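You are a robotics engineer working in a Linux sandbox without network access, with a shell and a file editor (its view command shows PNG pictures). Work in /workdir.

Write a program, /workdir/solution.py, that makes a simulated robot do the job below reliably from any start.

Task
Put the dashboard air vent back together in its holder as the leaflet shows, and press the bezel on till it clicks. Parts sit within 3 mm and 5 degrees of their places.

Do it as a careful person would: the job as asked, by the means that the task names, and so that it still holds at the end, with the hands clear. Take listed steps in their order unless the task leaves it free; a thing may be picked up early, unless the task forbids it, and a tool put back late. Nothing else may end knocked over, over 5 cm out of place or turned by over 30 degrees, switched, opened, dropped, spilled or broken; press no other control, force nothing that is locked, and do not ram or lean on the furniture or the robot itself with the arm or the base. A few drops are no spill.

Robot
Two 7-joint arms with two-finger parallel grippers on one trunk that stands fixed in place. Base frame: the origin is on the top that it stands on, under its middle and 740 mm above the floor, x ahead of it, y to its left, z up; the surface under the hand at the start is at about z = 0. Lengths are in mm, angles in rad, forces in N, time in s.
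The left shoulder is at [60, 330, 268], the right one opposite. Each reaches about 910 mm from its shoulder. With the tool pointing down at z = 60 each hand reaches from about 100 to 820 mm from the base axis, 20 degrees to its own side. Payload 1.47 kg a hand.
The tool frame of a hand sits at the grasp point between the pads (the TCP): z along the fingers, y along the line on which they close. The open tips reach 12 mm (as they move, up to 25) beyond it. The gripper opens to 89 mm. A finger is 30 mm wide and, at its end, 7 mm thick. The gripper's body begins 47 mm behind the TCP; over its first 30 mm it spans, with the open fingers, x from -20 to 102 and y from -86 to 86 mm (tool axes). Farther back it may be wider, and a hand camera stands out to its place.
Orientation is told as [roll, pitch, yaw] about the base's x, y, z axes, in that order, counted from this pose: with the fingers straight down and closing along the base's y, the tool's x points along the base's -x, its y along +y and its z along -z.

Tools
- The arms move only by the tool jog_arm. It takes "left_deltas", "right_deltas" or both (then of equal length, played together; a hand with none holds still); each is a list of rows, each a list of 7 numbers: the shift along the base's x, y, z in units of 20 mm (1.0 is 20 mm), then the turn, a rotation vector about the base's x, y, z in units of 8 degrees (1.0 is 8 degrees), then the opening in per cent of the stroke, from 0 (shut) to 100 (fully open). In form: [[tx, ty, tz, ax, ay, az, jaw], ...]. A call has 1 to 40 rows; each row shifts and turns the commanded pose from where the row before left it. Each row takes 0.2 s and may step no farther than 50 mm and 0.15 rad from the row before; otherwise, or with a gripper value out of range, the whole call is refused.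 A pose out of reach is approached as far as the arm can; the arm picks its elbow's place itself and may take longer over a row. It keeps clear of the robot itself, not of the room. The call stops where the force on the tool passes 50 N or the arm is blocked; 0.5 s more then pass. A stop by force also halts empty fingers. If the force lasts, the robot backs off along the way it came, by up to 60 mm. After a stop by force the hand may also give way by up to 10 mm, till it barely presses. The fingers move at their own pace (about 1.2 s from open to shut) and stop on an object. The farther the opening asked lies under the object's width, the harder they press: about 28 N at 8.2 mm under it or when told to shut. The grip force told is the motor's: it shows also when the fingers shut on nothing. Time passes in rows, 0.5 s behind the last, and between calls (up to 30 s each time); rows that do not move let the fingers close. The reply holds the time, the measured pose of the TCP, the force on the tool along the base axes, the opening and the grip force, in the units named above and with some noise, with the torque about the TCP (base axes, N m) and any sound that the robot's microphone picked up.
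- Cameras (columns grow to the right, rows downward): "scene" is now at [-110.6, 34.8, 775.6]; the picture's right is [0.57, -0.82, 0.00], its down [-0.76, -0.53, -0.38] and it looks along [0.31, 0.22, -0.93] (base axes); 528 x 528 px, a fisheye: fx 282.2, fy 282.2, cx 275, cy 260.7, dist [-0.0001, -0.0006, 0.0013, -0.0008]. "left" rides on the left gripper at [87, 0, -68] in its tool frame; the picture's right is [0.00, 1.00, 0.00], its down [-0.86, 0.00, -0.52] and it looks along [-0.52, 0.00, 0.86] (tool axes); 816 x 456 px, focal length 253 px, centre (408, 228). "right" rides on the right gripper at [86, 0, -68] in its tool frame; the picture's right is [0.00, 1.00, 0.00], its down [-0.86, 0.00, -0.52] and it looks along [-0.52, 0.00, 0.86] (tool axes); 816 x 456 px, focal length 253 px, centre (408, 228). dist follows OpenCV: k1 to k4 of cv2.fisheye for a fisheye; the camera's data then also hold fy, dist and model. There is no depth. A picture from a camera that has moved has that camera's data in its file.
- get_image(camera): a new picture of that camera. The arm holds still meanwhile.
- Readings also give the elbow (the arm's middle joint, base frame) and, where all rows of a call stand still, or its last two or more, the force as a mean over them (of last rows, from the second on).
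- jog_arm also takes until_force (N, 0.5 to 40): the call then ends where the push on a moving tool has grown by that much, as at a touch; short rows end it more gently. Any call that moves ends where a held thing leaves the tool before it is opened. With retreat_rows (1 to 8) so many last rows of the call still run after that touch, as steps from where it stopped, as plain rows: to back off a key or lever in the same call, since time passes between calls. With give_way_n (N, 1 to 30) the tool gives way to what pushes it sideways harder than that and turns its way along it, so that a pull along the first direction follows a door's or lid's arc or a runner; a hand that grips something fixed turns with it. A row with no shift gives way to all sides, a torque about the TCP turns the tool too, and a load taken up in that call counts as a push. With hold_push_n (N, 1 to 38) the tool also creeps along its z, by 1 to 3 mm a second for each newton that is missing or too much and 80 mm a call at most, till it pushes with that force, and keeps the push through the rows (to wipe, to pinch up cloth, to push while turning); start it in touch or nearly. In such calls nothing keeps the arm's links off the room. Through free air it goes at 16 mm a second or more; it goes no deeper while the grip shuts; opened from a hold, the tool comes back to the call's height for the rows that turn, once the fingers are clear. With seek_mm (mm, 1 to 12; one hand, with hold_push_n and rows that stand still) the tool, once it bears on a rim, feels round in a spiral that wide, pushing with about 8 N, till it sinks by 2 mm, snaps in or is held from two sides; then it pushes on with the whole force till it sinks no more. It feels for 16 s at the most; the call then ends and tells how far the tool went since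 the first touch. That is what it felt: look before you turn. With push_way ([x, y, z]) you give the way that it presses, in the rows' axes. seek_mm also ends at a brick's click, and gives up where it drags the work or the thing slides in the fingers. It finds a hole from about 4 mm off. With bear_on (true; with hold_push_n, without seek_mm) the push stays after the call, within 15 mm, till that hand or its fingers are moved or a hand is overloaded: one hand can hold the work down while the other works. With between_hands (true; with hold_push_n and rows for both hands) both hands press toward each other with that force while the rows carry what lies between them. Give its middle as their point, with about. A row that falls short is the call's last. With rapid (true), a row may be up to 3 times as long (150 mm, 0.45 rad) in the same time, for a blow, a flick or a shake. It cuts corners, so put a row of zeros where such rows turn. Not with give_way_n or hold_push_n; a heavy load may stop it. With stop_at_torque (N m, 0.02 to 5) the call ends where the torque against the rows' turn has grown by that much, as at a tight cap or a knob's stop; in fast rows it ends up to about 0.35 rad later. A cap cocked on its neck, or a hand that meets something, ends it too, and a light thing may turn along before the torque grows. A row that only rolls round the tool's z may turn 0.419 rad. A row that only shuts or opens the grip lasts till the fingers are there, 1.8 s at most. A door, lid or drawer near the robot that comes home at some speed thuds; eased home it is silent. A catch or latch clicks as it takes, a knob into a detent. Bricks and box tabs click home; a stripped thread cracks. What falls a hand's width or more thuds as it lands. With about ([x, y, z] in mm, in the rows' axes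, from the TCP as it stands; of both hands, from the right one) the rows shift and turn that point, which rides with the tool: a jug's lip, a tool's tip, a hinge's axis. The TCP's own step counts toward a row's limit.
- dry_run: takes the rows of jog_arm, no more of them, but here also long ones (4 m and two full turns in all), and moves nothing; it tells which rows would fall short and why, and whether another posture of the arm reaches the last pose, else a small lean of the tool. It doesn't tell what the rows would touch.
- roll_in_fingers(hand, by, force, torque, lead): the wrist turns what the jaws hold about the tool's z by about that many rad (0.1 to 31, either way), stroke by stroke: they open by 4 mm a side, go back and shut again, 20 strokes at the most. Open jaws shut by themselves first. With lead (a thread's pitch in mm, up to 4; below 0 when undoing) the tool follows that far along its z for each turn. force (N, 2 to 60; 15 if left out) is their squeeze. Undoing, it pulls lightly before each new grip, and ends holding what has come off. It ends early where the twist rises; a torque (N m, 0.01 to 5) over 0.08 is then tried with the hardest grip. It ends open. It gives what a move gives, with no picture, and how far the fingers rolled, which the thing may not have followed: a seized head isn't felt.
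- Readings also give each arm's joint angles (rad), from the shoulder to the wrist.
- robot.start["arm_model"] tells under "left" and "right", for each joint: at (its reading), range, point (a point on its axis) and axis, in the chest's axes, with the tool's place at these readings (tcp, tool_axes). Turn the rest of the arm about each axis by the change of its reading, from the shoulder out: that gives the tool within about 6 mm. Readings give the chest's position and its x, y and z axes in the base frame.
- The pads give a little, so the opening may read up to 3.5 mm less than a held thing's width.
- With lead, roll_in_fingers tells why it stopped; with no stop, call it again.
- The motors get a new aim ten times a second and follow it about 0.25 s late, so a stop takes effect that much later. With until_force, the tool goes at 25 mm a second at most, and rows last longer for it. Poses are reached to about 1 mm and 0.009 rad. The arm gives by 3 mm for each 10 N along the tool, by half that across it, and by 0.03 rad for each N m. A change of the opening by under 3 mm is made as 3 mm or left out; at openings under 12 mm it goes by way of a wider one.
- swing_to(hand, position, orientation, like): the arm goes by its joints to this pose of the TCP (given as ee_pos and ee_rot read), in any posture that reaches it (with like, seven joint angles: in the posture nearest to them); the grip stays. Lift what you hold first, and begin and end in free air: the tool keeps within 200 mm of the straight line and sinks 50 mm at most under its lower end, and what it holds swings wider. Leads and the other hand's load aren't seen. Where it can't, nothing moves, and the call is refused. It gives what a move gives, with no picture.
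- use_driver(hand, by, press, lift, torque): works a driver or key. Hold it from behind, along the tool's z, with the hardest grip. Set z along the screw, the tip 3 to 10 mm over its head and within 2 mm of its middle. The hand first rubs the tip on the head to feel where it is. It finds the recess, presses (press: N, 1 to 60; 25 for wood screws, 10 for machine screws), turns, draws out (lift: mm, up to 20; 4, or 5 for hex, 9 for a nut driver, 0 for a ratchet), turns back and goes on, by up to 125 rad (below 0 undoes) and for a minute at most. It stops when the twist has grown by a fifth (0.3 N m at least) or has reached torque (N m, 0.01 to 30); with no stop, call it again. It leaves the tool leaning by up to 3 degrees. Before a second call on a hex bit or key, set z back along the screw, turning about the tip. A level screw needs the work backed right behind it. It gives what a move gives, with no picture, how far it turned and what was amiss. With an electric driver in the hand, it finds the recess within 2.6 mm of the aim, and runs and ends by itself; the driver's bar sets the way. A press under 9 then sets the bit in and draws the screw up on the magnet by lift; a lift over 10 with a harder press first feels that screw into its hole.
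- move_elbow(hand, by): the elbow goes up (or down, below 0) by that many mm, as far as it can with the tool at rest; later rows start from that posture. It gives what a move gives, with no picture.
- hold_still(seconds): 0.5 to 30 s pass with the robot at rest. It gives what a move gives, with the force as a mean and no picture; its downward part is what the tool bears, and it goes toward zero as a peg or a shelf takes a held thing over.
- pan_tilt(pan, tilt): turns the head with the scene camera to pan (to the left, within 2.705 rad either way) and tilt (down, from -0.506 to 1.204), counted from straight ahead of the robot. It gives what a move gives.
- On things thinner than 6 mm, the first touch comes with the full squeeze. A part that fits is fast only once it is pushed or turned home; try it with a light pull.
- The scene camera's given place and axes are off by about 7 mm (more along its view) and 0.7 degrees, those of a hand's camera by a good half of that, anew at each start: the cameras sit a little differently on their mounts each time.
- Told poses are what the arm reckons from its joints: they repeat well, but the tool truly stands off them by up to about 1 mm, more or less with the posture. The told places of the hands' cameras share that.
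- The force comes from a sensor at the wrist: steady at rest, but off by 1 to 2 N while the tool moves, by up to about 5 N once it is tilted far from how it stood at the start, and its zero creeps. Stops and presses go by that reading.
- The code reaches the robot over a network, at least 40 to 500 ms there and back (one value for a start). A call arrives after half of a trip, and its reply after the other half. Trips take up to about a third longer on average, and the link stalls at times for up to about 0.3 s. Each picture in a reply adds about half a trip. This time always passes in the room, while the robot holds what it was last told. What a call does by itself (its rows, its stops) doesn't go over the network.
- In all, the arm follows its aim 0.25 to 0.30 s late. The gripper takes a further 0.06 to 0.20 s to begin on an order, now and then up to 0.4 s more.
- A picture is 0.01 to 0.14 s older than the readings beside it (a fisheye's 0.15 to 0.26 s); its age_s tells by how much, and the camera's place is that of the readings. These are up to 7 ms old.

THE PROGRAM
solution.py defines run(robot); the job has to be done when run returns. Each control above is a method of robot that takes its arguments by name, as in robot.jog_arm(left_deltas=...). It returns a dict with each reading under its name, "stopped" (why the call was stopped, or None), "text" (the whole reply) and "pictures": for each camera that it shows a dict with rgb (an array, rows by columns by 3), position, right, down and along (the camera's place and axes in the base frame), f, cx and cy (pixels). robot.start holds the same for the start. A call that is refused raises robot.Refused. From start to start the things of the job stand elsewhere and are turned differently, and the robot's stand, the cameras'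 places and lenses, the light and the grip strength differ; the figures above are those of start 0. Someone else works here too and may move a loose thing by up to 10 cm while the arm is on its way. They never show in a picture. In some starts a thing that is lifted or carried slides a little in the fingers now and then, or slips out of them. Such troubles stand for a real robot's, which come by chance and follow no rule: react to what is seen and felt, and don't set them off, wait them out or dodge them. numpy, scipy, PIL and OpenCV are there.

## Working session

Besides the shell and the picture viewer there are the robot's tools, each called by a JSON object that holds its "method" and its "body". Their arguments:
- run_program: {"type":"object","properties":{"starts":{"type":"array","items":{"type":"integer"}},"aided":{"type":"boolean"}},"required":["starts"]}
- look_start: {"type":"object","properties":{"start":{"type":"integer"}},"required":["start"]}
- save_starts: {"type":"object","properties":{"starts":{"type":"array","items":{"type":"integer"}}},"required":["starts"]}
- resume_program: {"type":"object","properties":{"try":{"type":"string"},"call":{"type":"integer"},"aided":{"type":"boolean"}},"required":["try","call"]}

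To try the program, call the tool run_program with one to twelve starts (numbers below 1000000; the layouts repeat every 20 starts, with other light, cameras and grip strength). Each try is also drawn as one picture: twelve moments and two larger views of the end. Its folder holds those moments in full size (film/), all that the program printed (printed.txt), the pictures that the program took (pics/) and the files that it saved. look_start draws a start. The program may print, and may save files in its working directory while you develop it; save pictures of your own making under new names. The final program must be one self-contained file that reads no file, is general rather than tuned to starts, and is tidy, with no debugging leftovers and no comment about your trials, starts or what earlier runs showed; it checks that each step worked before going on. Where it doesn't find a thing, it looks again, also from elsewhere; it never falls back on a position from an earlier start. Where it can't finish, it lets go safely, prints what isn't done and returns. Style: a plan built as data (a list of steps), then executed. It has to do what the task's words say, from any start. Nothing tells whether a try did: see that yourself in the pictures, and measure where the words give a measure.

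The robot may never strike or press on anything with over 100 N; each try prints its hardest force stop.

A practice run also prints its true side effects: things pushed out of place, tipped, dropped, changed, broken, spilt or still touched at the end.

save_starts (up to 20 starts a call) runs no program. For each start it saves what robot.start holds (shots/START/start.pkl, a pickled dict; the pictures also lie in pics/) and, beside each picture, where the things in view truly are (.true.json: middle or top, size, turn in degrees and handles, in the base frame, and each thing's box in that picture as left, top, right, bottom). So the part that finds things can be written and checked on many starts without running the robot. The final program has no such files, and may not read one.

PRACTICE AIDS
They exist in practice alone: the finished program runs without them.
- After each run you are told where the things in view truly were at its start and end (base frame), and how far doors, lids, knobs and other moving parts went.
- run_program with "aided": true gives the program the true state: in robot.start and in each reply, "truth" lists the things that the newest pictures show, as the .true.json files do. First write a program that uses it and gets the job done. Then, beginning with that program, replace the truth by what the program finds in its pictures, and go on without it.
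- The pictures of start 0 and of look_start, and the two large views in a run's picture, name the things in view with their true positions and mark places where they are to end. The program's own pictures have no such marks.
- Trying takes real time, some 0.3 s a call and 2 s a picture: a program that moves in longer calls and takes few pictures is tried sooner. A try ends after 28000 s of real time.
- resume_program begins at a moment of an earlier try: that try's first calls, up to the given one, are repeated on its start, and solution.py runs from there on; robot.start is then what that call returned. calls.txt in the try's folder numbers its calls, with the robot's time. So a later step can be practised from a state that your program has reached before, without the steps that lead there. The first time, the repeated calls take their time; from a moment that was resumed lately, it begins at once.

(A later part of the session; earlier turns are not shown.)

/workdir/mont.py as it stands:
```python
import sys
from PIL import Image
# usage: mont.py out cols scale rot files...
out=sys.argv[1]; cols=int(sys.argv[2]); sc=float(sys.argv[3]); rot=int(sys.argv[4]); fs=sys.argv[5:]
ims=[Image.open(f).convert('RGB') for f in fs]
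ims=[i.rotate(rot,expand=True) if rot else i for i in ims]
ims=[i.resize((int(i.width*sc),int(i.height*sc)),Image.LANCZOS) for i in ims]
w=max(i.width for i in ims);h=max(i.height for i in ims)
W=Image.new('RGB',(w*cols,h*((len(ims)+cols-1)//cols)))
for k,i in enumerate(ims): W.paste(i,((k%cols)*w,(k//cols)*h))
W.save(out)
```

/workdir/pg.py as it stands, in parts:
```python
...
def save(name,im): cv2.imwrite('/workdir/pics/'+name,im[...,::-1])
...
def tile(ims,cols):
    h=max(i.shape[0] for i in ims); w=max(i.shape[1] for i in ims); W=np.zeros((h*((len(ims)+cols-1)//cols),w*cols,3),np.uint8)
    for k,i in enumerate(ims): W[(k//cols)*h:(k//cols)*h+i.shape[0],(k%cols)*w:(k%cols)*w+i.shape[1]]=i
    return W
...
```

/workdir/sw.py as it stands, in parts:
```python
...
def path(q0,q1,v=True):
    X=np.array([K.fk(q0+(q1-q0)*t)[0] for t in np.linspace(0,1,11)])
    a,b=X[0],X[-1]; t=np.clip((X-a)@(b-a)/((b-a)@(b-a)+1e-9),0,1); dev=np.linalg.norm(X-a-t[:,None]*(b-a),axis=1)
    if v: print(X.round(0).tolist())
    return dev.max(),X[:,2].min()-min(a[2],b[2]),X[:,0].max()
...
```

```bash
cd /workdir; cat > ds.py <<'E'
"""dataset access (development only)"""
import pickle, glob, os, numpy as np, cv2
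RUNS=['011_start17']+['013_start%d'%s for s in (1,3,5,8,10,16,17,19)]
def pics(run,load=False):
    L=pickle.load(open('/workdir/runs/%s/log.pkl'%run,'rb'))
    P=[e for e in L if e and e.get('kind')=='pic']
    F=sorted(f for f in glob.glob('/workdir/runs/%s/pics/*.png'%run) if not os.path.basename(f).startswith('000'))
    assert len(P)==len(F),(len(P),len(F))
    for i,(p,f) in enumerate(zip(P,F)): p['file']=f; p['i']=i; p['run']=run
    return P
def rgb(p):
    if 'rgb' not in p: p['rgb']=cv2.imread(p['file'])[...,::-1].copy()
    return p['rgb']
if __name__=='__main__':
    import sys
    for p in pics(sys.argv[1]): print(p['i'],p['tag'],p['hand'],p['ee_pos'].round(0),p['ee_rot'].round(2),p['width'],os.path.basename(p['file']))
E
python3 ds.py 013_start8; ls runs/013_start8; python3 -c "
import ds
P=ds.pics('013_start8')
for t in P[0]['truth']: print(t)"
```

```text
0 survey right [229.  40. 270.] [ 0. -0.  0.] 88.7 002_right.png
1 cal right [274. 150. 129.] [-0.  0.  0.] 88.7 004_right.png
2 cal right [224. 151. 130.] [-0.    0.   -3.14] 88.7 007_right.png
3 cal right [249. 150. 130.] [ 0.    0.   -1.57] 88.7 009_right.png
4 over vane right [226. -75. 135.] [ 0.    0.   -1.57] 12.9 012_right.png
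5 hover vane right [226. -75.  66.] [ 0.    0.   -1.57] 12.9 014_right.png
6 lifted vane right [227. -76.  66.] [ 0.    0.   -1.57] 3.1 019_right.png
7 above vane right [260. 165. 129.] [ 0.    0.   -1.57] 3.1 021_right.png
8 put vane right [262. 166. 136.] [ 0.    0.   -1.57] 5.4 027_right.png
9 over vane right [187. -76. 136.] [ 0.    0.   -1.57] 12.9 030_right.png
10 hover vane right [187. -76.  67.] [ 0.    0.   -1.57] 12.9 032_right.png
11 lifted vane right [187. -76.  66.] [ 0.    0.   -1.57] 3.1 037_right.png
12 above vane right [239. 166. 130.] [ 0.    0.   -1.57] 3.1 040_right.png
13 put vane right [241. 166. 136.] [ 0.    0.   -1.57] 5.4 046_right.png
14 check vane right [231. 150. 140.] [-0.    0.   -3.14] 88.7 048_right.png
15 survey left [249. 380. 200.] [-0.    0.   -1.57] 88.7 055_left.png
16 cal left [250. 150. 130.] [ 0.    0.   -1.57] 88.7 057_left.png
17 cal left [225. 150. 129.] [ 0.    0.   -3.14] 88.7 060_left.png
18 over slat left [295. 352. 135.] [ 0.   -0.   -1.46] 12.9 062_left.png
19 hover slat left [296. 352.  66.] [ 0.   -0.   -1.47] 12.9 064_left.png
20 lifted slat left [295. 351.  66.] [ 0.   -0.   -1.47] 3.1 070_left.png
21 above slat left [249. 114. 130.] [-0.   -0.   -3.14] 3.1 073_left.png
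22 put slat left [249. 113. 134.] [ 0.   -0.   -3.14] 6.1 079_left.png
23 over slat left [250. 349. 134.] [ 0.    0.   -1.46] 13.3 082_left.png
24 hover slat left [250. 348.  65.] [ 0.    0.   -1.47] 13.3 084_left.png
25 lifted slat left [251. 347.  65.] [ 0.    0.   -1.47] 3.1 090_left.png
26 above slat left [249. 134. 130.] [ 0.   -0.   -3.14] 3.1 092_left.png
27 put slat left [250. 133. 134.] [ 0.   -0.   -3.14] 6.1 098_left.png
28 over slat left [205. 344. 134.] [ 0.   -0.   -1.47] 12.9 101_left.png
29 hover slat left [205. 344.  65.] [-0.   -0.   -1.47] 12.9 103_left.png
30 lifted slat left [206. 342.  65.] [ 0.   -0.   -1.46] 3.1 109_left.png
31 above slat left [248. 155. 129.] [-0.   -0.   -3.14] 3.1 111_left.png
32 stuck slat left [249. 154. 108.] [-0.   -0.   -3.15] 3.1 115_left.png
33 put slat left [250. 153. 135.] [ 0.   -0.   -3.15] 6.1 122_left.png
34 over slat left [285. 437. 135.] [ 0.   -0.   -1.47] 12.9 124_left.png
35 hover slat left [286. 437.  66.] [ 0.    0.   -1.47] 12.9 126_left.png
36 lifted slat left [286. 435.  66.] [ 0.    0.   -1.47] 3.1 132_left.png
37 above slat left [249. 176. 129.] [ 0.    0.   -3.14] 3.1 134_left.png
38 stuck slat left [249. 175. 108.] [ 0.    0.   -3.14] 3.1 138_left.png
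39 put slat left [250. 175. 135.] [ 0.    0.   -3.14] 6.1 145_left.png
40 over slat left [242. 433. 135.] [-0.    0.   -1.47] 12.9 147_left.png
41 hover slat left [242. 433.  66.] [-0.01  0.   -1.47] 12.9 149_left.png
42 lifted slat left [242. 431.  66.] [ 0.   -0.   -1.47] 3.1 155_left.png
43 above slat left [249. 198. 130.] [ 0.    0.   -3.14] 3.1 157_left.png
44 put slat left [250. 196. 135.] [-0.   -0.   -3.14] 5.4 163_left.png
45 over slat left [197. 428. 134.] [ 0.   -0.01 -1.46] 12.9 165_left.png
46 hover slat left [197. 428.  66.] [-0.   -0.   -1.47] 12.9 167_left.png
47 lifted slat left [198. 427.  66.] [ 0.   -0.   -1.47] 3.1 173_left.png
48 above slat left [249. 219. 130.] [ 0.    0.   -3.14] 3.1 175_left.png
49 put slat left [251. 217. 135.] [ 0.    0.   -3.14] 6.8 181_left.png
50 check slat left [250. 163. 135.] [ 0.   -0.   -1.57] 88.7 183_left.png
51 tray right [ 291. -149.  199.] [-0.    0.   -1.57] 88.7 185_right.png
52 over wheel right [ 209. -194.  134.] [-0.    0.   -3.15] 22.8 188_right.png
53 hover wheel right [ 209. -194.   80.] [-0.    0.   -3.15] 22.8 190_right.png
54 lifted wheel right [ 209. -194.   79.] [-0.    0.   -3.15] 11.9 194_right.png
55 above wheel right [250.  86. 140.] [-0.    0.   -3.15] 11.9 196_right.png
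56 put wheel right [250.  85. 135.] [-0.    0.   -3.15] 18.0 202_right.png
57 check wheel right [250. 121. 140.] [-0.    0.   -1.57] 88.4 204_right.png
58 tray right [ 280. -109.  200.] [ 0.    0.   -1.58] 88.4 206_right.png
59 over bezel right [ 293. -119.  135.] [-0.   0.  -1.8] 66.3 209_right.png
60 hover bezel right [ 293. -119.   60.] [-0.   0.  -1.8] 66.3 211_right.png
61 lifted bezel right [ 293. -119.   60.] [-0.   0.  -1.8] 59.8 215_right.png
62 above bezel right [249. 152. 134.] [-0.   -0.   -1.58] 59.8 217_right.png
63 put bezel right [250. 151. 135.] [ 0.    0.   -1.57] 70.0 223_right.png
64 press right [249. 152. 111.] [-0.    0.   -2.59] 88.7 225_right.png
65 end right [249. 151. 139.] [-0.   -0.   -2.59] 88.7 233_right.png
66 end right [230. 150. 140.] [-0.    0.   -3.14] 88.7 235_right.png
calls.txt
film
film.png
log.pkl
out.txt
pics
printed.txt
solution.py
{'name': 'silver slat', 'centre': [198.0, 426.0, 15.0], 'size': [52.0, 4.0, 22.0], 'yaw': -84.0, 'tilt': 0, 'foot_top_z': [4.0, 26.0]}
{'name': 'silver slat', 'centre': [243.0, 430.0, 15.0], 'size': [52.0, 4.0, 22.0], 'yaw': -84.0, 'tilt': 0, 'foot_top_z': [4.0, 26.0]}
{'name': 'silver slat', 'centre': [288.0, 435.0, 15.0], 'size': [52.0, 4.0, 22.0], 'yaw': -84.0, 'tilt': 0, 'foot_top_z': [4.0, 26.0]}
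{'name': 'silver slat', 'centre': [206.0, 342.0, 15.0], 'size': [52.0, 4.0, 22.0], 'yaw': -84.0, 'tilt': 0, 'foot_top_z': [4.0, 26.0]}
{'name': 'silver slat', 'centre': [251.0, 347.0, 15.0], 'size': [52.0, 4.0, 22.0], 'yaw': -84.0, 'tilt': 0, 'foot_top_z': [4.0, 26.0]}
{'name': 'silver slat', 'centre': [296.0, 351.0, 15.0], 'size': [52.0, 4.0, 22.0], 'yaw': -84.0, 'tilt': 0, 'foot_top_z': [4.0, 26.0]}
{'name': 'white vane', 'centre': [187.0, -76.0, 15.0], 'size': [132.0, 4.0, 22.0], 'yaw': -90.0, 'tilt': 0, 'foot_top_z': [4.0, 26.0]}
{'name': 'white vane', 'centre': [227.0, -76.0, 15.0], 'size': [132.0, 4.0, 22.0], 'yaw': -90.0, 'tilt': 0, 'foot_top_z': [4.0, 26.0]}
{'name': 'red thumb wheel', 'centre': [209.0, -194.0, 22.0], 'size': [30.0, 35.0, 36.0], 'yaw': -90.0, 'tilt': 5, 'foot_top_z': [2.0, 42.0]}
{'name': 'black bezel', 'centre': [293.0, -120.0, 11.0], 'size': [172.0, 60.0, 14.0], 'yaw': -103.0, 'tilt': 0, 'foot_top_z': [4.0, 18.0]}
{'name': 'vent housing', 'centre': [250.0, 150.0, 51.0], 'size': [166.0, 54.0, 62.0], 'yaw': -90.0, 'tilt': 0, 'foot_top_z': [20.0, 82.0]}
{'name': 'vent holder', 'centre': [250.0, 150.0, 19.0], 'size': [210.0, 104.0, 38.0], 'yaw': -90.0, 'tilt': 0, 'foot_top_z': [0.0, 38.0]}
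{'name': 'grey parts tray', 'centre': [255.0, -110.0, 7.0], 'size': [230.0, 180.0, 13.0], 'yaw': -90.0, 'tilt': 0, 'foot_top_z': [0.0, 13.0]}
{'name': 'air vent leaflet', 'centre': [531.0, 150.0, 133.0], 'size': [420.0, 193.0, 265.0], 'yaw': -97.0, 'tilt': 0, 'foot_top_z': [0.0, 265.0]}
{'name': 'blue parts tray', 'centre': [247.0, 389.0, 6.0], 'size': [190.0, 150.0, 12.0], 'yaw': -84.0, 'tilt': 0, 'foot_top_z': [0.0, 12.0]}
```

```bash
cd /workdir; python3 -c "
import ds,os
fs=[ds.pics(r)[0]['file'] for r in ds.RUNS[1:7]]
os.system('python3 mont.py pics/a.png 2 1 180 '+' '.join(fs))"
```

```text
(no output)
```

View /workdir/pics/a.png

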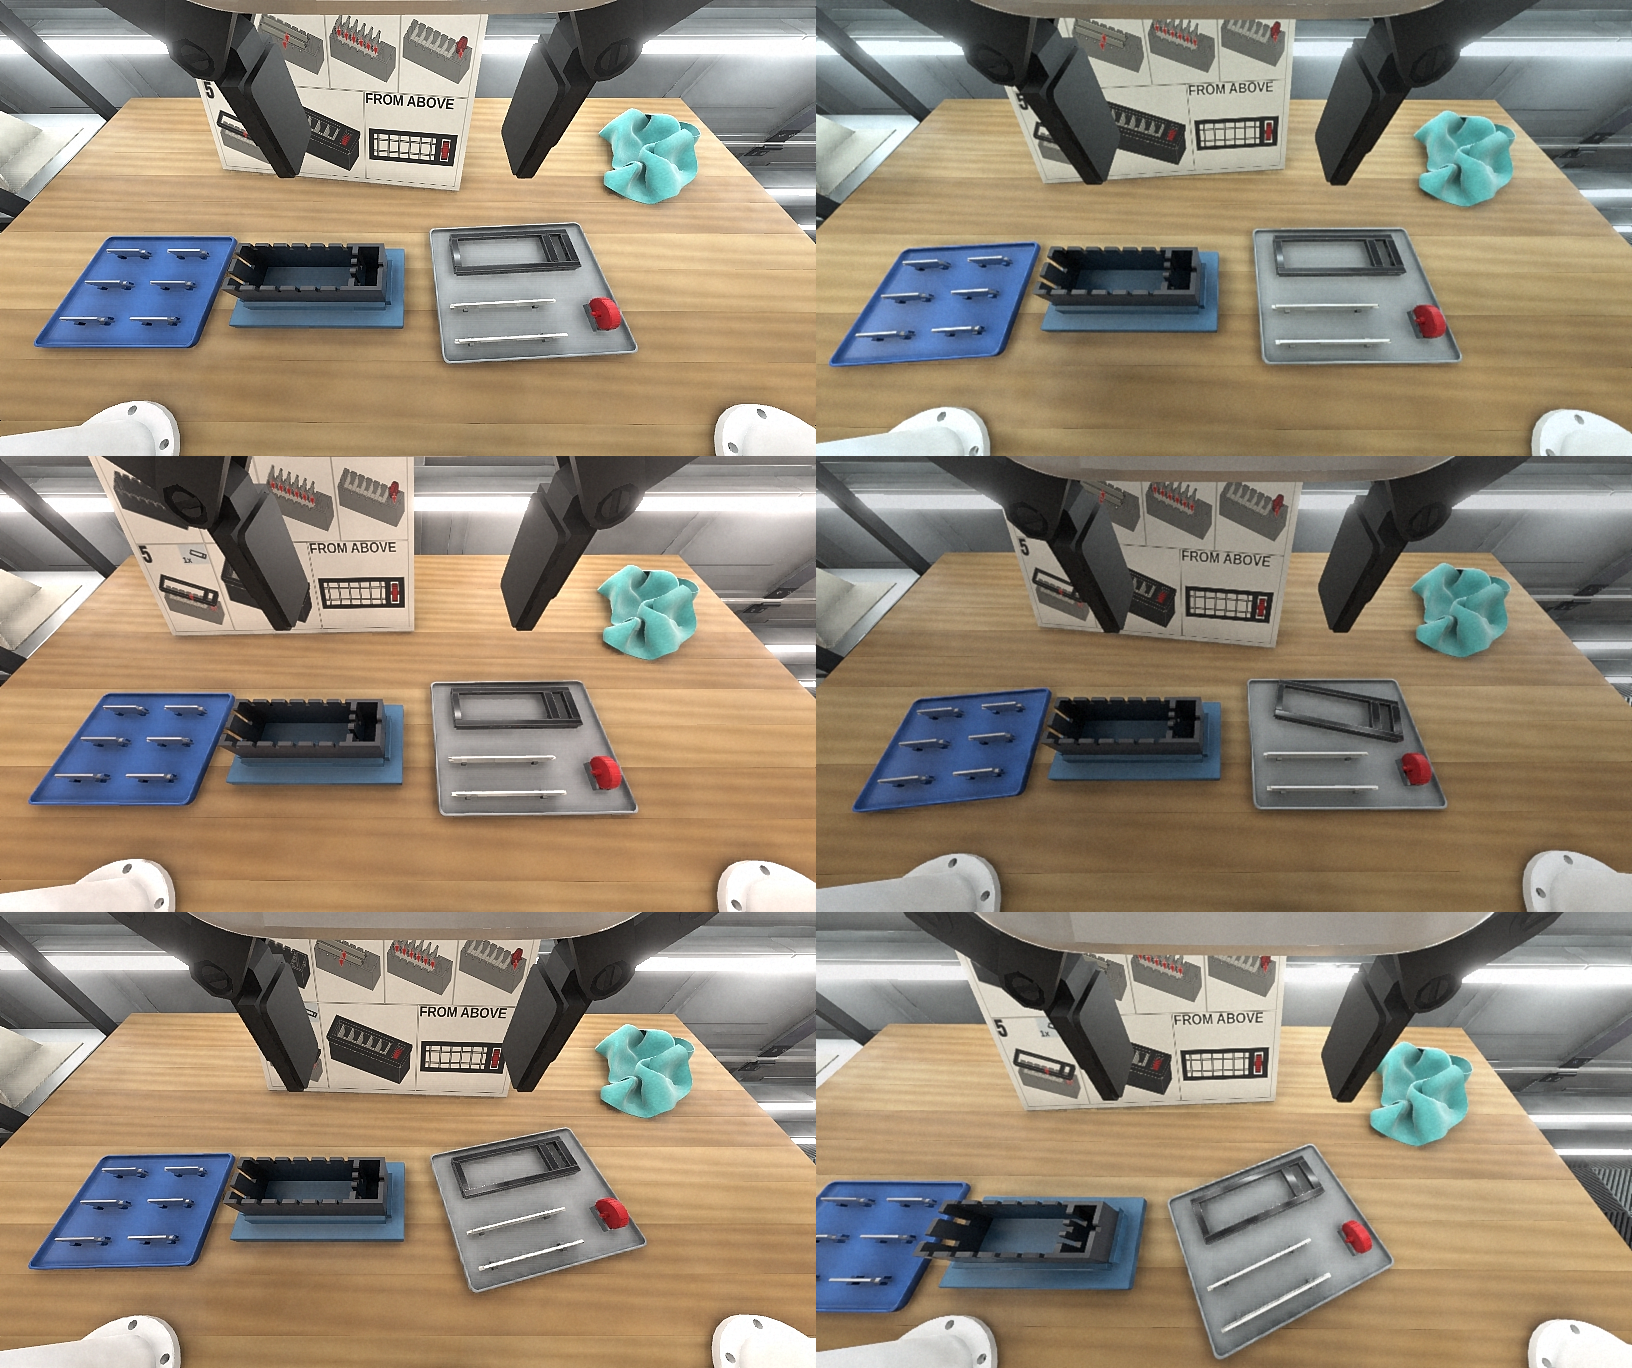

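```bash
cd /workdir; python3 -c "
import ds,os
P=ds.pics('013_start8')
os.system('python3 mont.py pics/a.png 2 1 180 '+' '.join(P[i]['file'] for i in (1,2,3,4,5,6,7,8)))
os.system('python3 mont.py pics/b.png 2 1 180 '+' '.join(P[i]['file'] for i in (14,15,23,24,25,31,33,50)))
os.system('python3 mont.py pics/c.png 2 1 180 '+' '.join(P[i]['file'] for i in (52,53,55,56,59,60,62,63)))
"
```

```text
(no output)
```

View /workdir/pics/a.png

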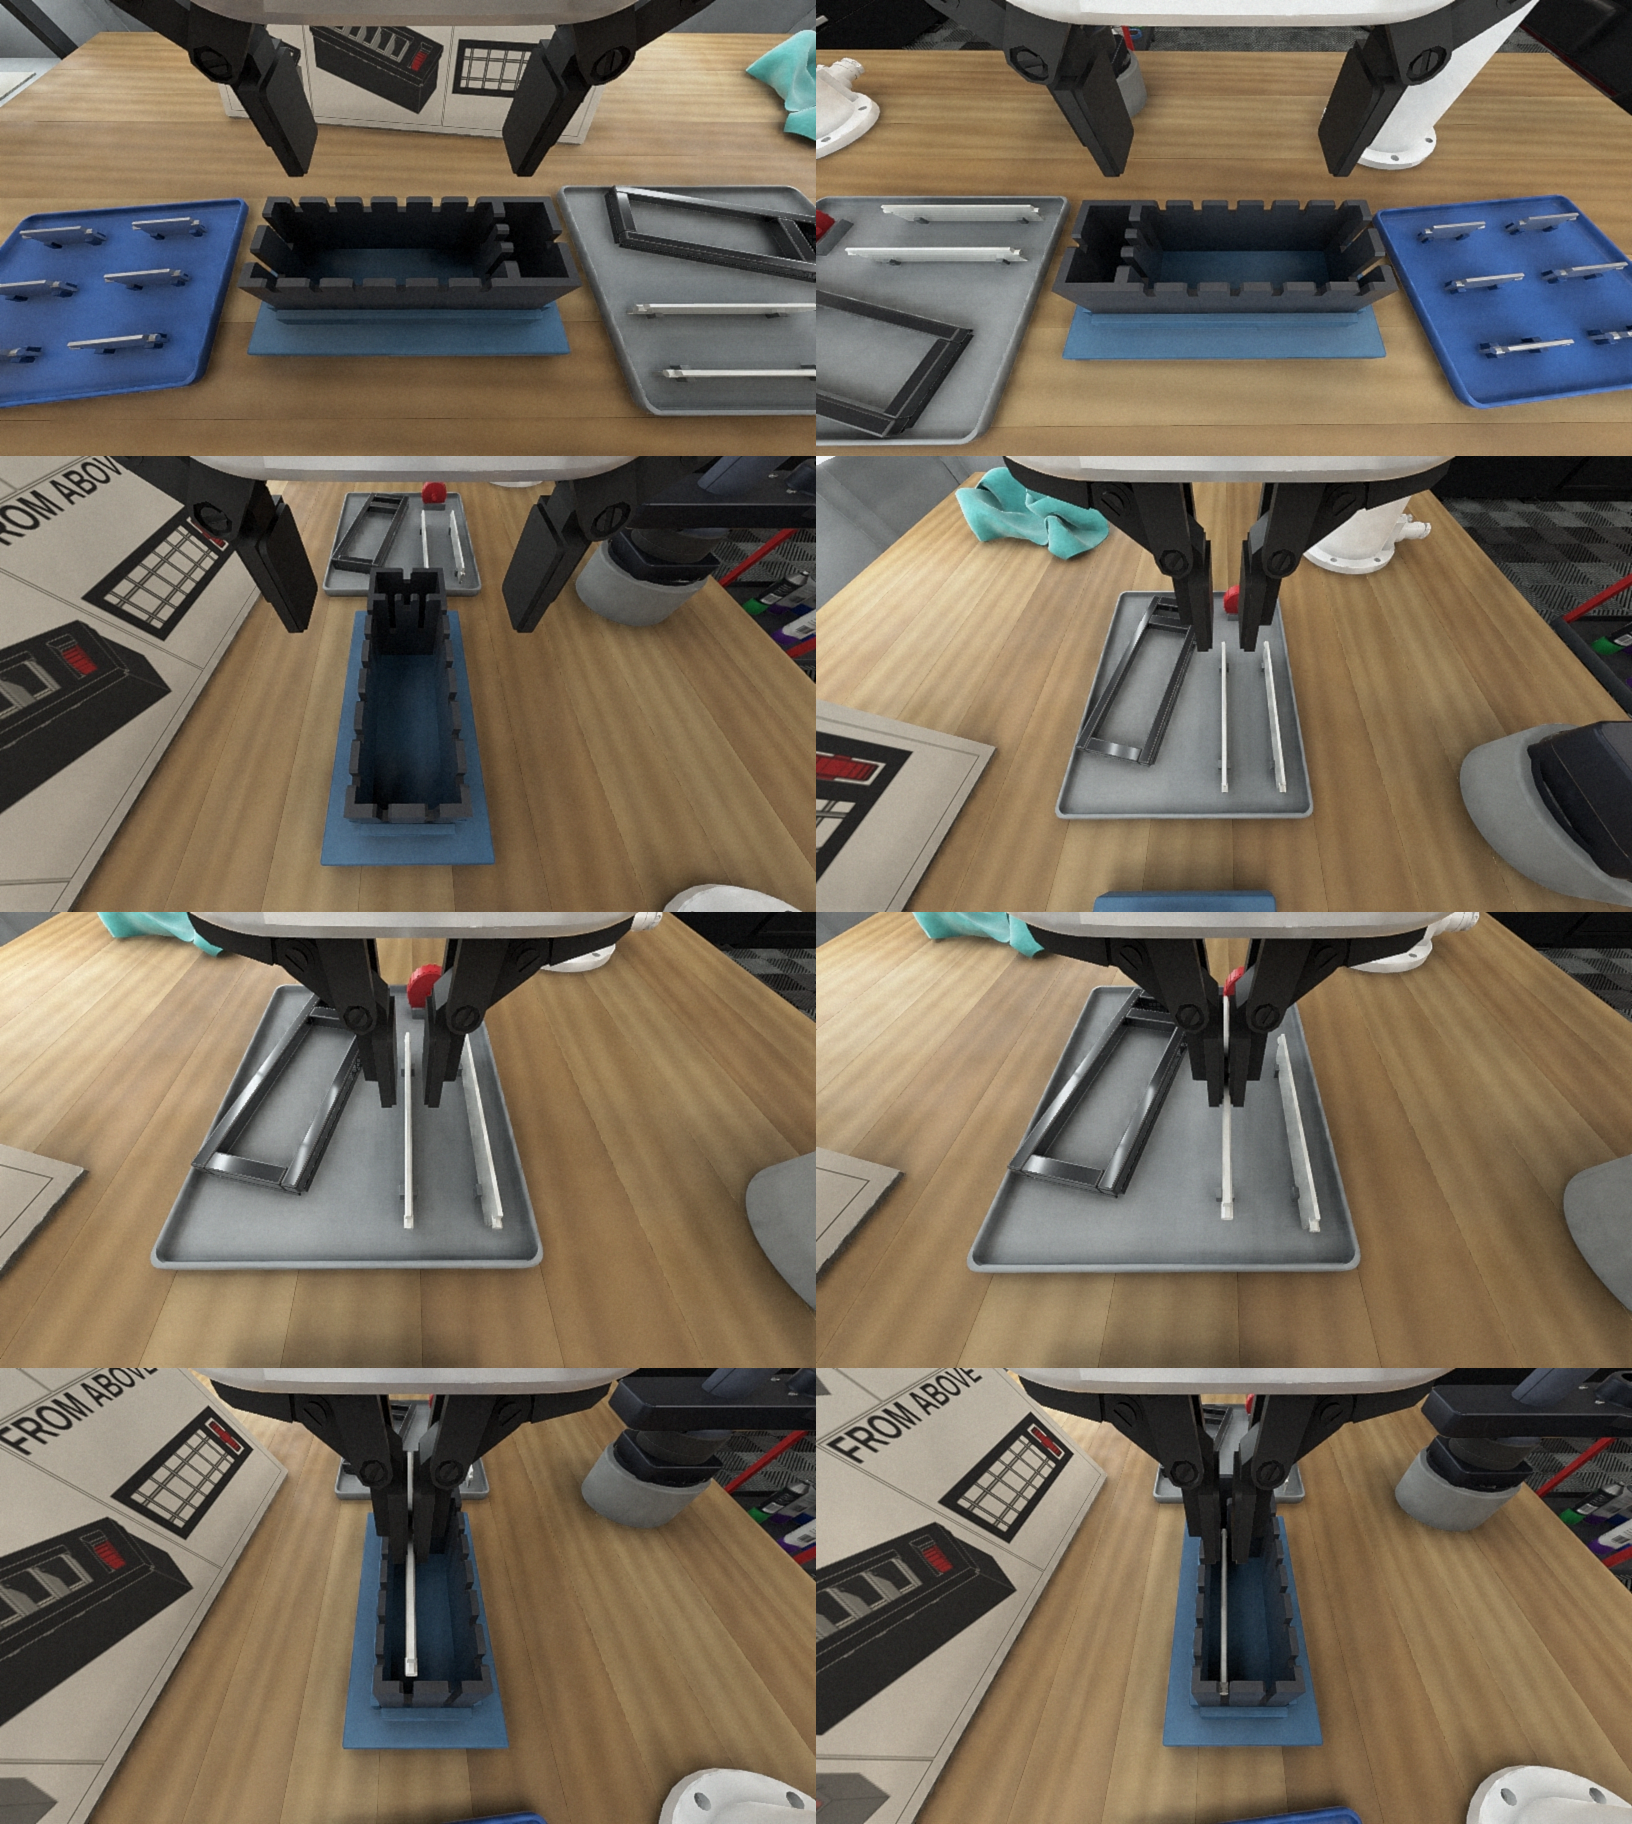

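View /workdir/pics/b.png

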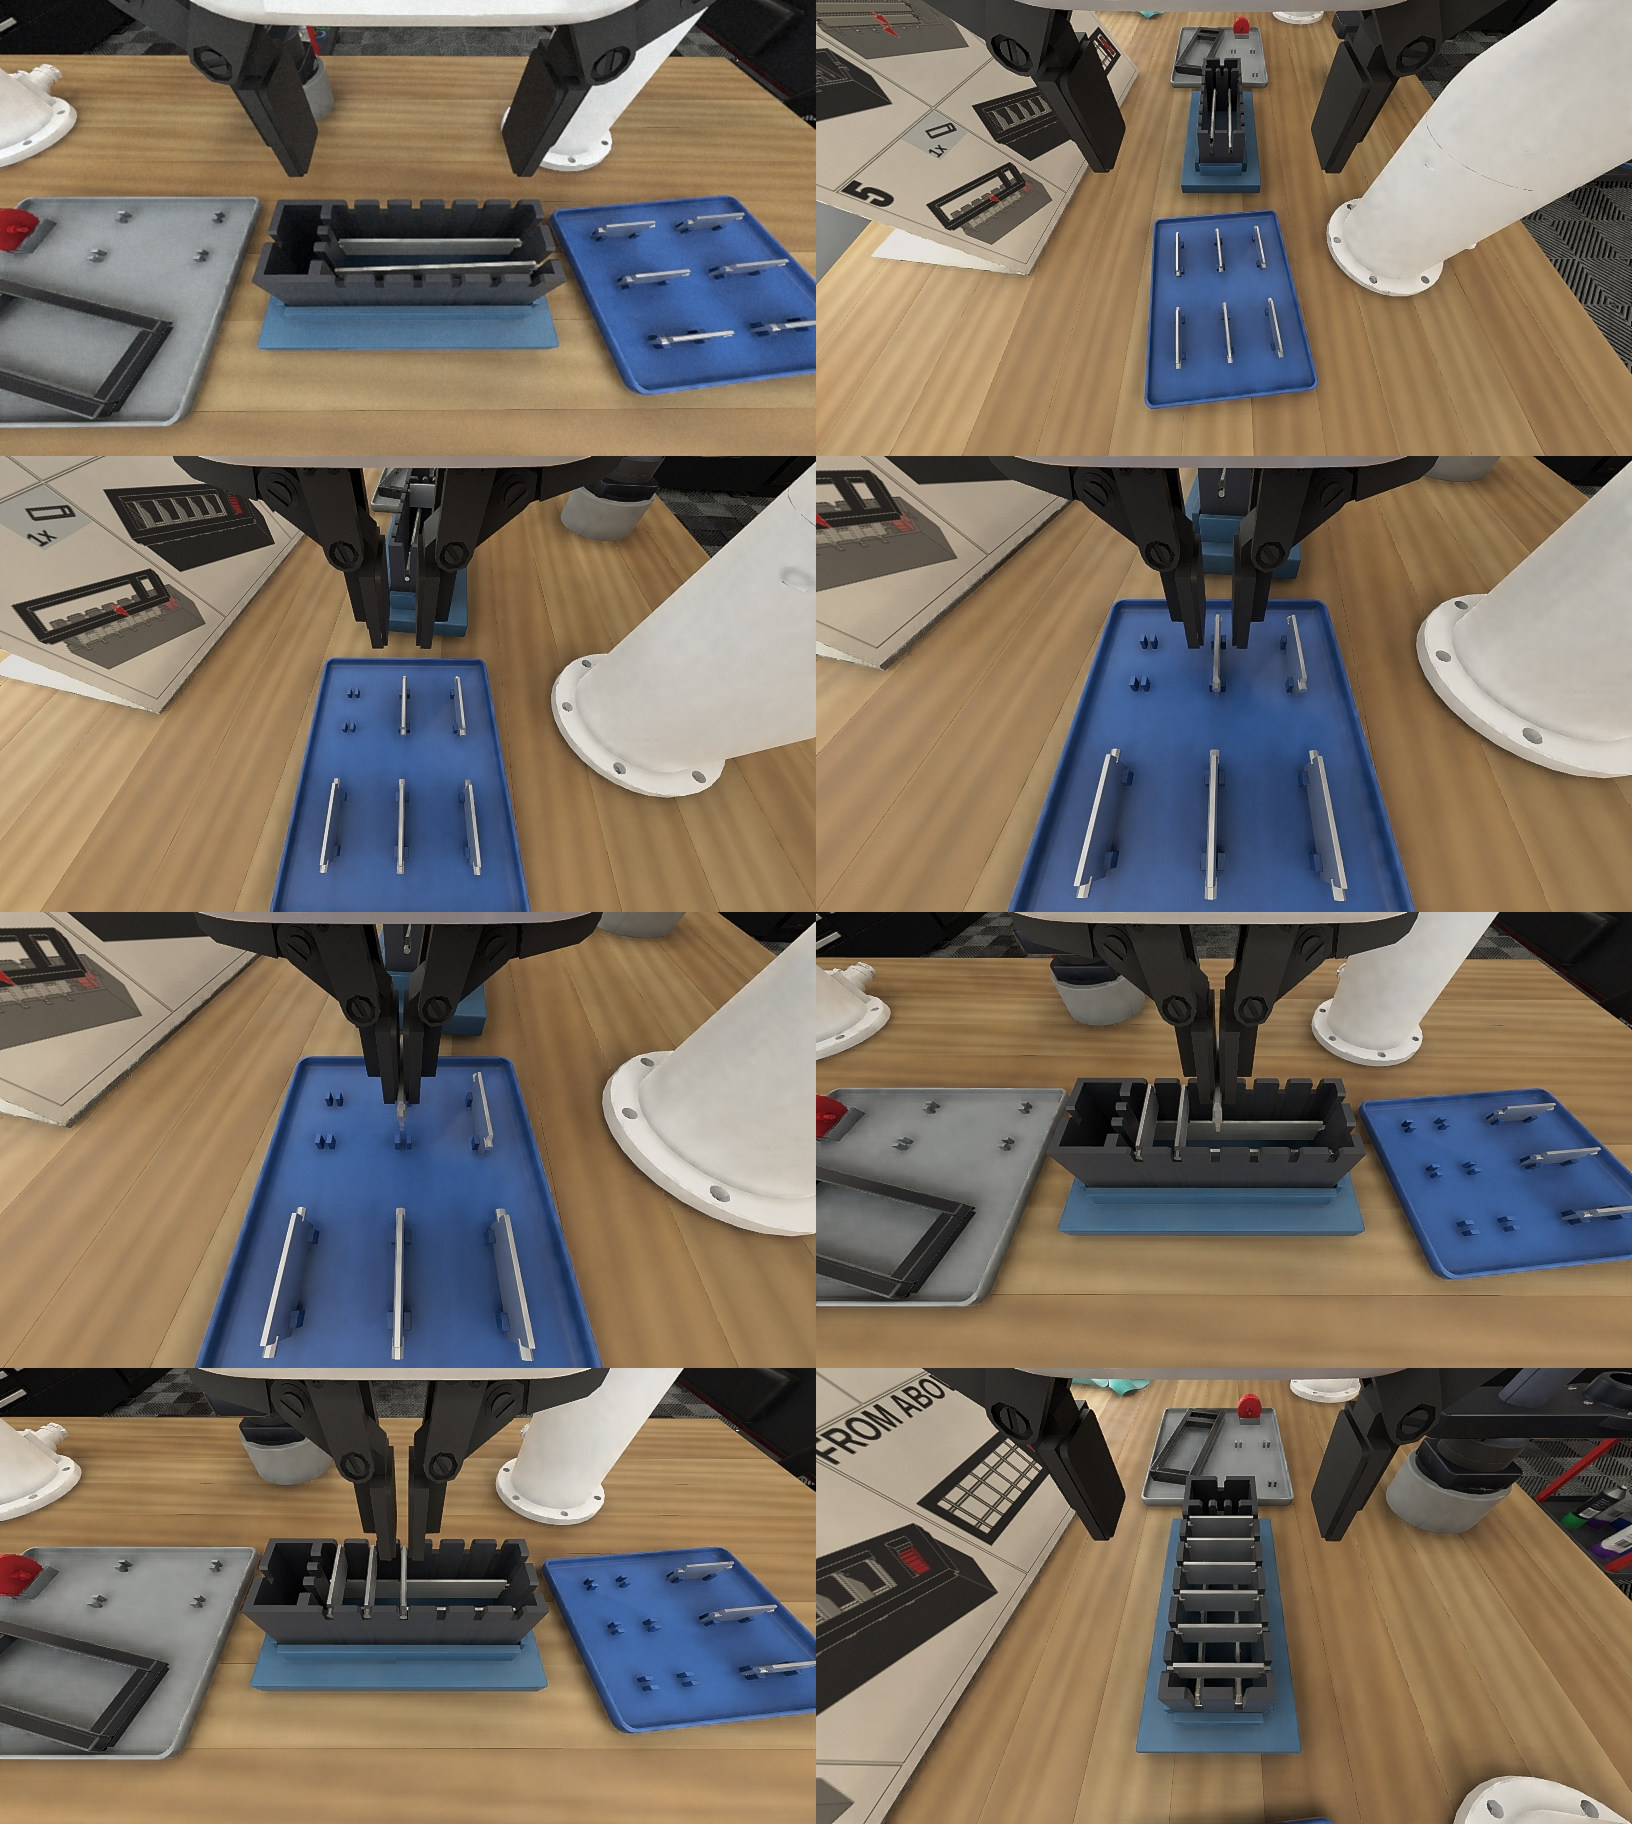

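View /workdir/pics/c.png

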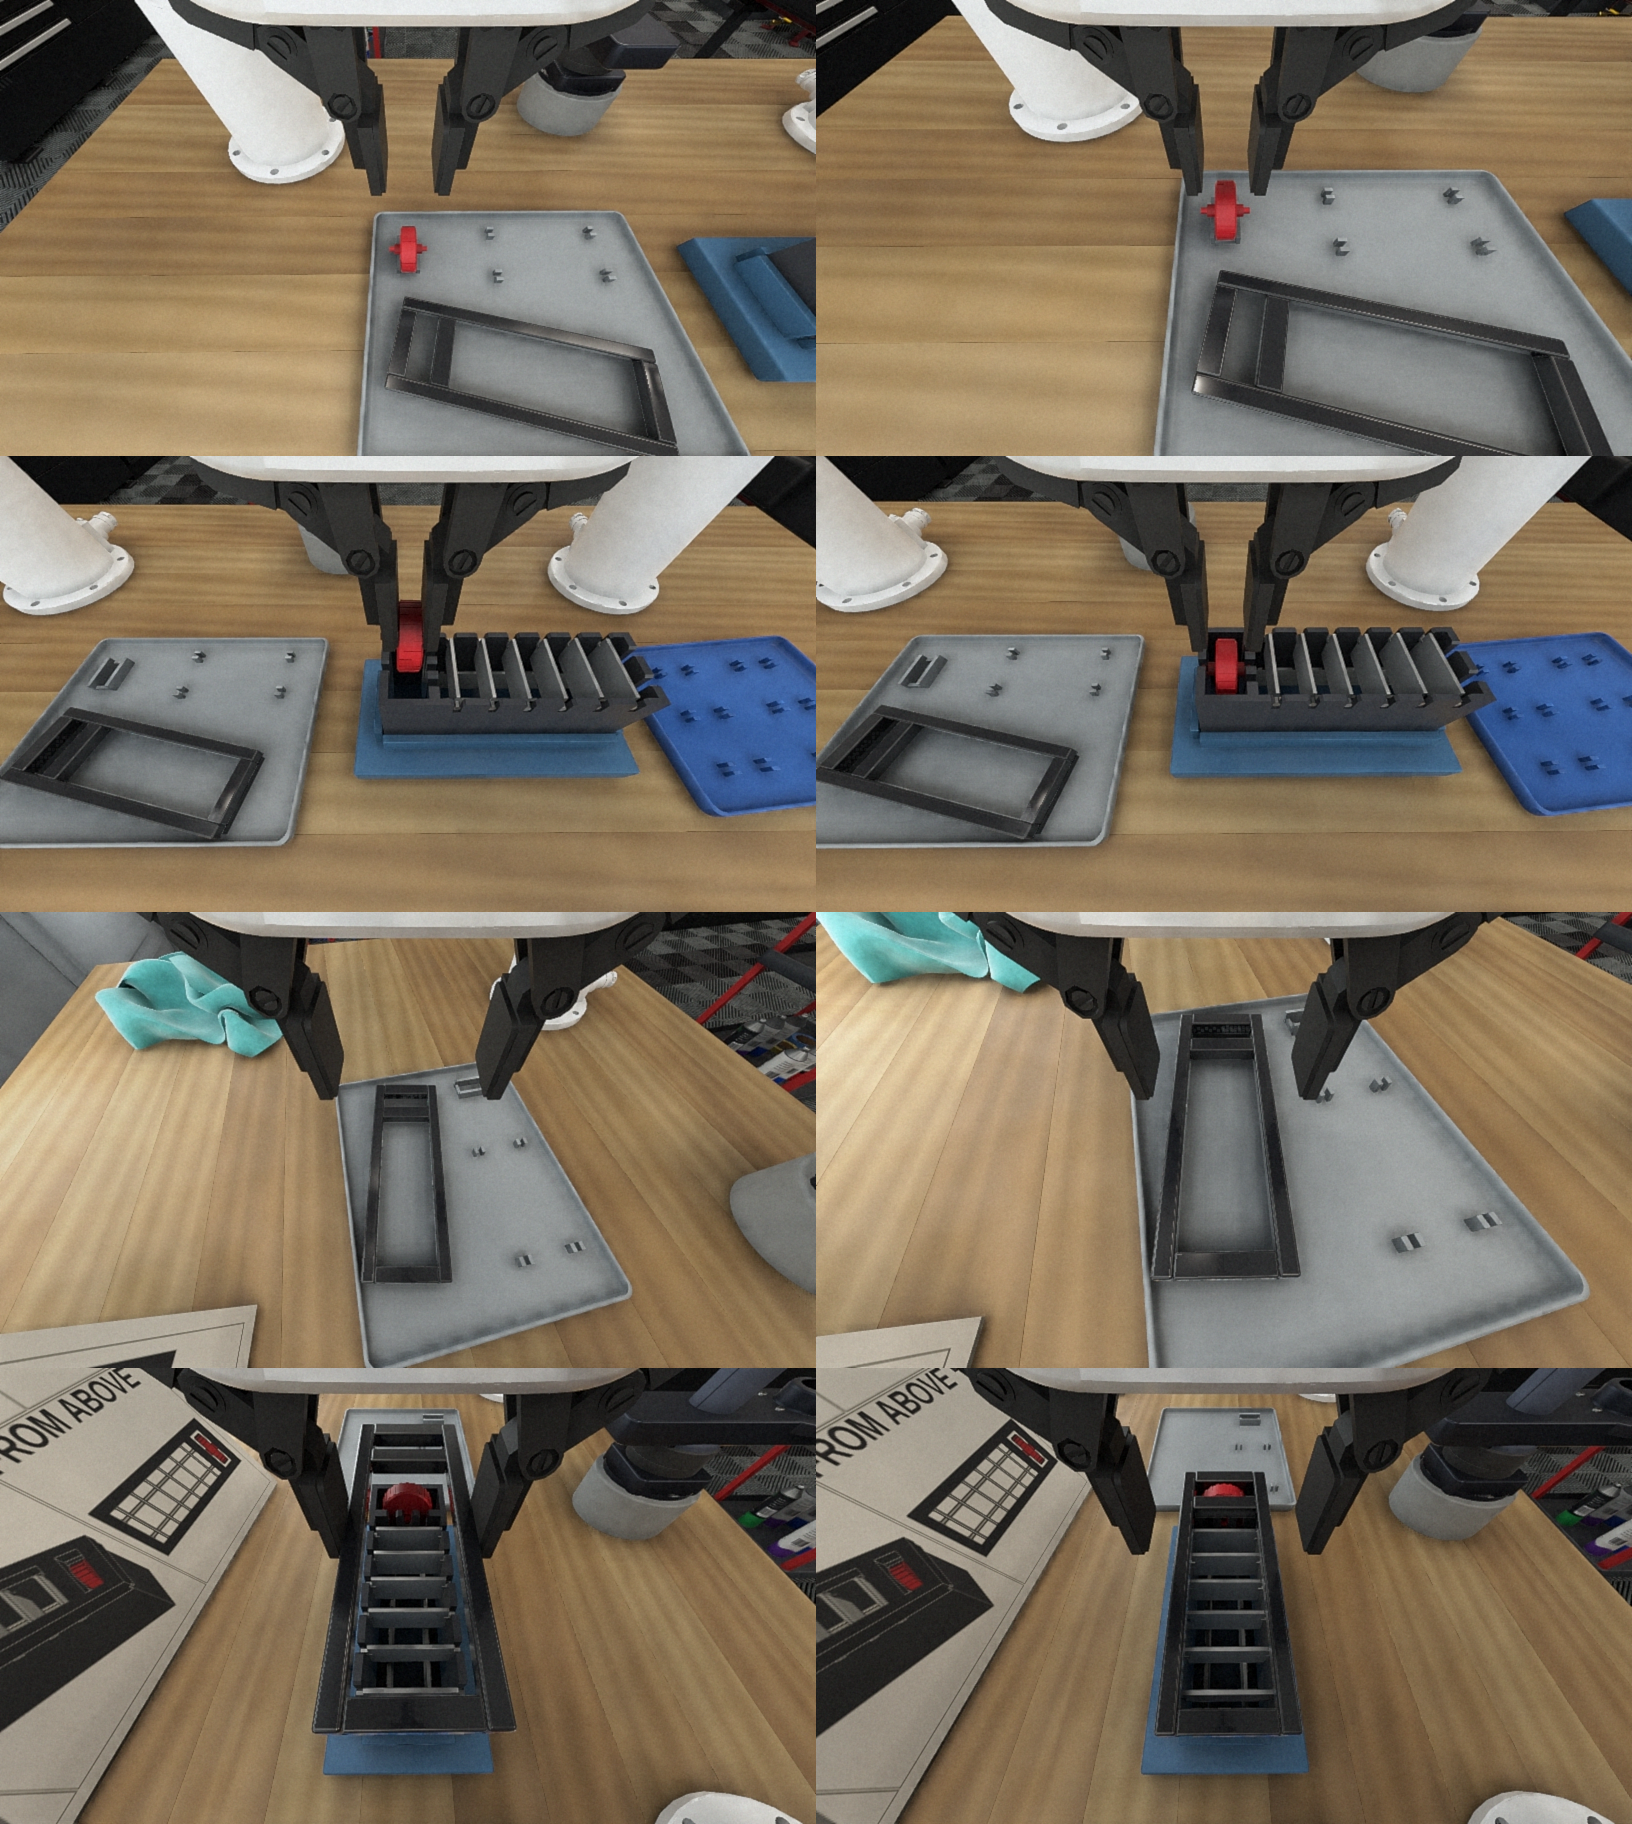

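```bash
cd /workdir; cat > z1.py <<'E'
import ds,cv2,numpy as np
from pg import tile,save
rows=[]
for tag,(v0,v1,u0,u1) in (('over slat',(160,250,378,438)),('hover slat',(210,310,378,438)),('above slat',(200,300,378,438))):
    for r in ds.RUNS[1:]:
        P=[p for p in ds.pics(r) if p['tag']==tag]; p=P[min(3,len(P)-1)]
        rows.append(cv2.resize(ds.rgb(p)[v0:v1,u0:u1][::-1,::-1],None,fx=3.4,fy=3.4,interpolation=cv2.INTER_CUBIC))
save('a.png',tile(rows,8))
E
python3 z1.py; grep -n -i -E "lost|left the tool" runs/013*/out.txt runs/011*/out.txt | cut -c1-200
```

```text
runs/013_start10/out.txt:45:   LOST slat [([198.0, 432.0, 15.0], -89.0, 0), ([243.0, 433.0, 15.0], -89.0, 0), ([288.0, 434.0, 15.0], -89.0, 0), ([200.0, 348.0, 15.0], -89.0, 0), ([249.0, 133.0, 70.0],
runs/013_start16/out.txt:184:      ! 281.6 stopped in row 1 (left hand): the held thing left the tool; the commanded pose is now the 
runs/013_start16/out.txt:186:   LOST slat [([155.0, 525.0, 15.0], -90.0, 0)]
runs/013_start17/out.txt:47:   LOST slat [([208.0, 439.0, 15.0], -101.0, 0), ([252.0, 430.0, 15.0], -101.0, 0), ([296.0, 422.0, 15.0], -101.0, 0), ([192.0, 357.0, 15.0], -101.0, 0), ([249.0, 132.0, 70
runs/013_start17/out.txt:62:      ! 203.9 stopped in row 5 (left hand): the held thing left the tool; the commanded pose is now the 
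runs/013_start17/out.txt:64:   LOST slat [([207.0, 439.0, 15.0], -101.0, 9), ([230.0, 440.0, 6.0], 87.0, 86), ([249.0, 175.0, 70.0], -180.0, 0), ([192.0, 357.0, 15.0], -101.0, 0), ([249.0, 132.0, 70.0
runs/013_start19/out.txt:157:   LOST slat [([143.0, 459.0, 15.0], -95.0, 0), ([199.0, 232.0, 70.0], -180.0, 0), ([199.0, 212.0, 70.0], 180.0, 0)]
runs/013_start19/out.txt:174:   LOST slat [([143.0, 459.0, 15.0], -95.0, 0), ([199.0, 232.0, 70.0], -180.0, 0), ([199.0, 212.0, 70.0], 180.0, 0)]
runs/013_start19/out.txt:191:   LOST slat [([143.0, 459.0, 15.0], -95.0, 0), ([199.0, 232.0, 70.0], -180.0, 0), ([199.0, 212.0, 70.0], 180.0, 0)]
runs/013_start19/out.txt:208:   LOST slat [([143.0, 459.0, 15.0], -95.0, 0), ([199.0, 232.0, 70.0], -180.0, 0), ([199.0, 212.0, 70.0], 180.0, 0)]
runs/013_start3/out.txt:14:      ! 42.1 stopped in row 3 (right hand): the held thing left the tool; the commanded pose is now the
runs/013_start3/out.txt:17:   LOST vane [([186.0, -88.0, 15.0], -89.0, 0), ([262.0, 165.0, 46.0], -90.0, 0)]
runs/013_start3/out.txt:22:      ! 74.8 stopped in row 3 (left hand): the held thing left the tool; the commanded pose is now the 
runs/013_start3/out.txt:25:   LOST slat [([193.0, 437.0, 15.0], -86.0, 0), ([238.0, 440.0, 15.0], -86.0, 0), ([283.0, 443.0, 15.0], -86.0, 0), ([198.0, 353.0, 15.0], -86.0, 0), ([243.0, 356.0, 15.0], 
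runs/013_start3/out.txt:45:   LOST slat [([193.0, 437.0, 15.0], -86.0, 0), ([238.0, 440.0, 15.0], -86.0, 0), ([283.0, 443.0, 15.0], -86.0, 0), ([198.0, 353.0, 15.0], -86.0, 0), ([251.0, 133.0, 70.0], 
runs/013_start3/out.txt:83:   LOST wheel [([210.0, -206.0, 22.0], -89.0, 5)]grep: runs/011*/out.txt: No such file or directory
```

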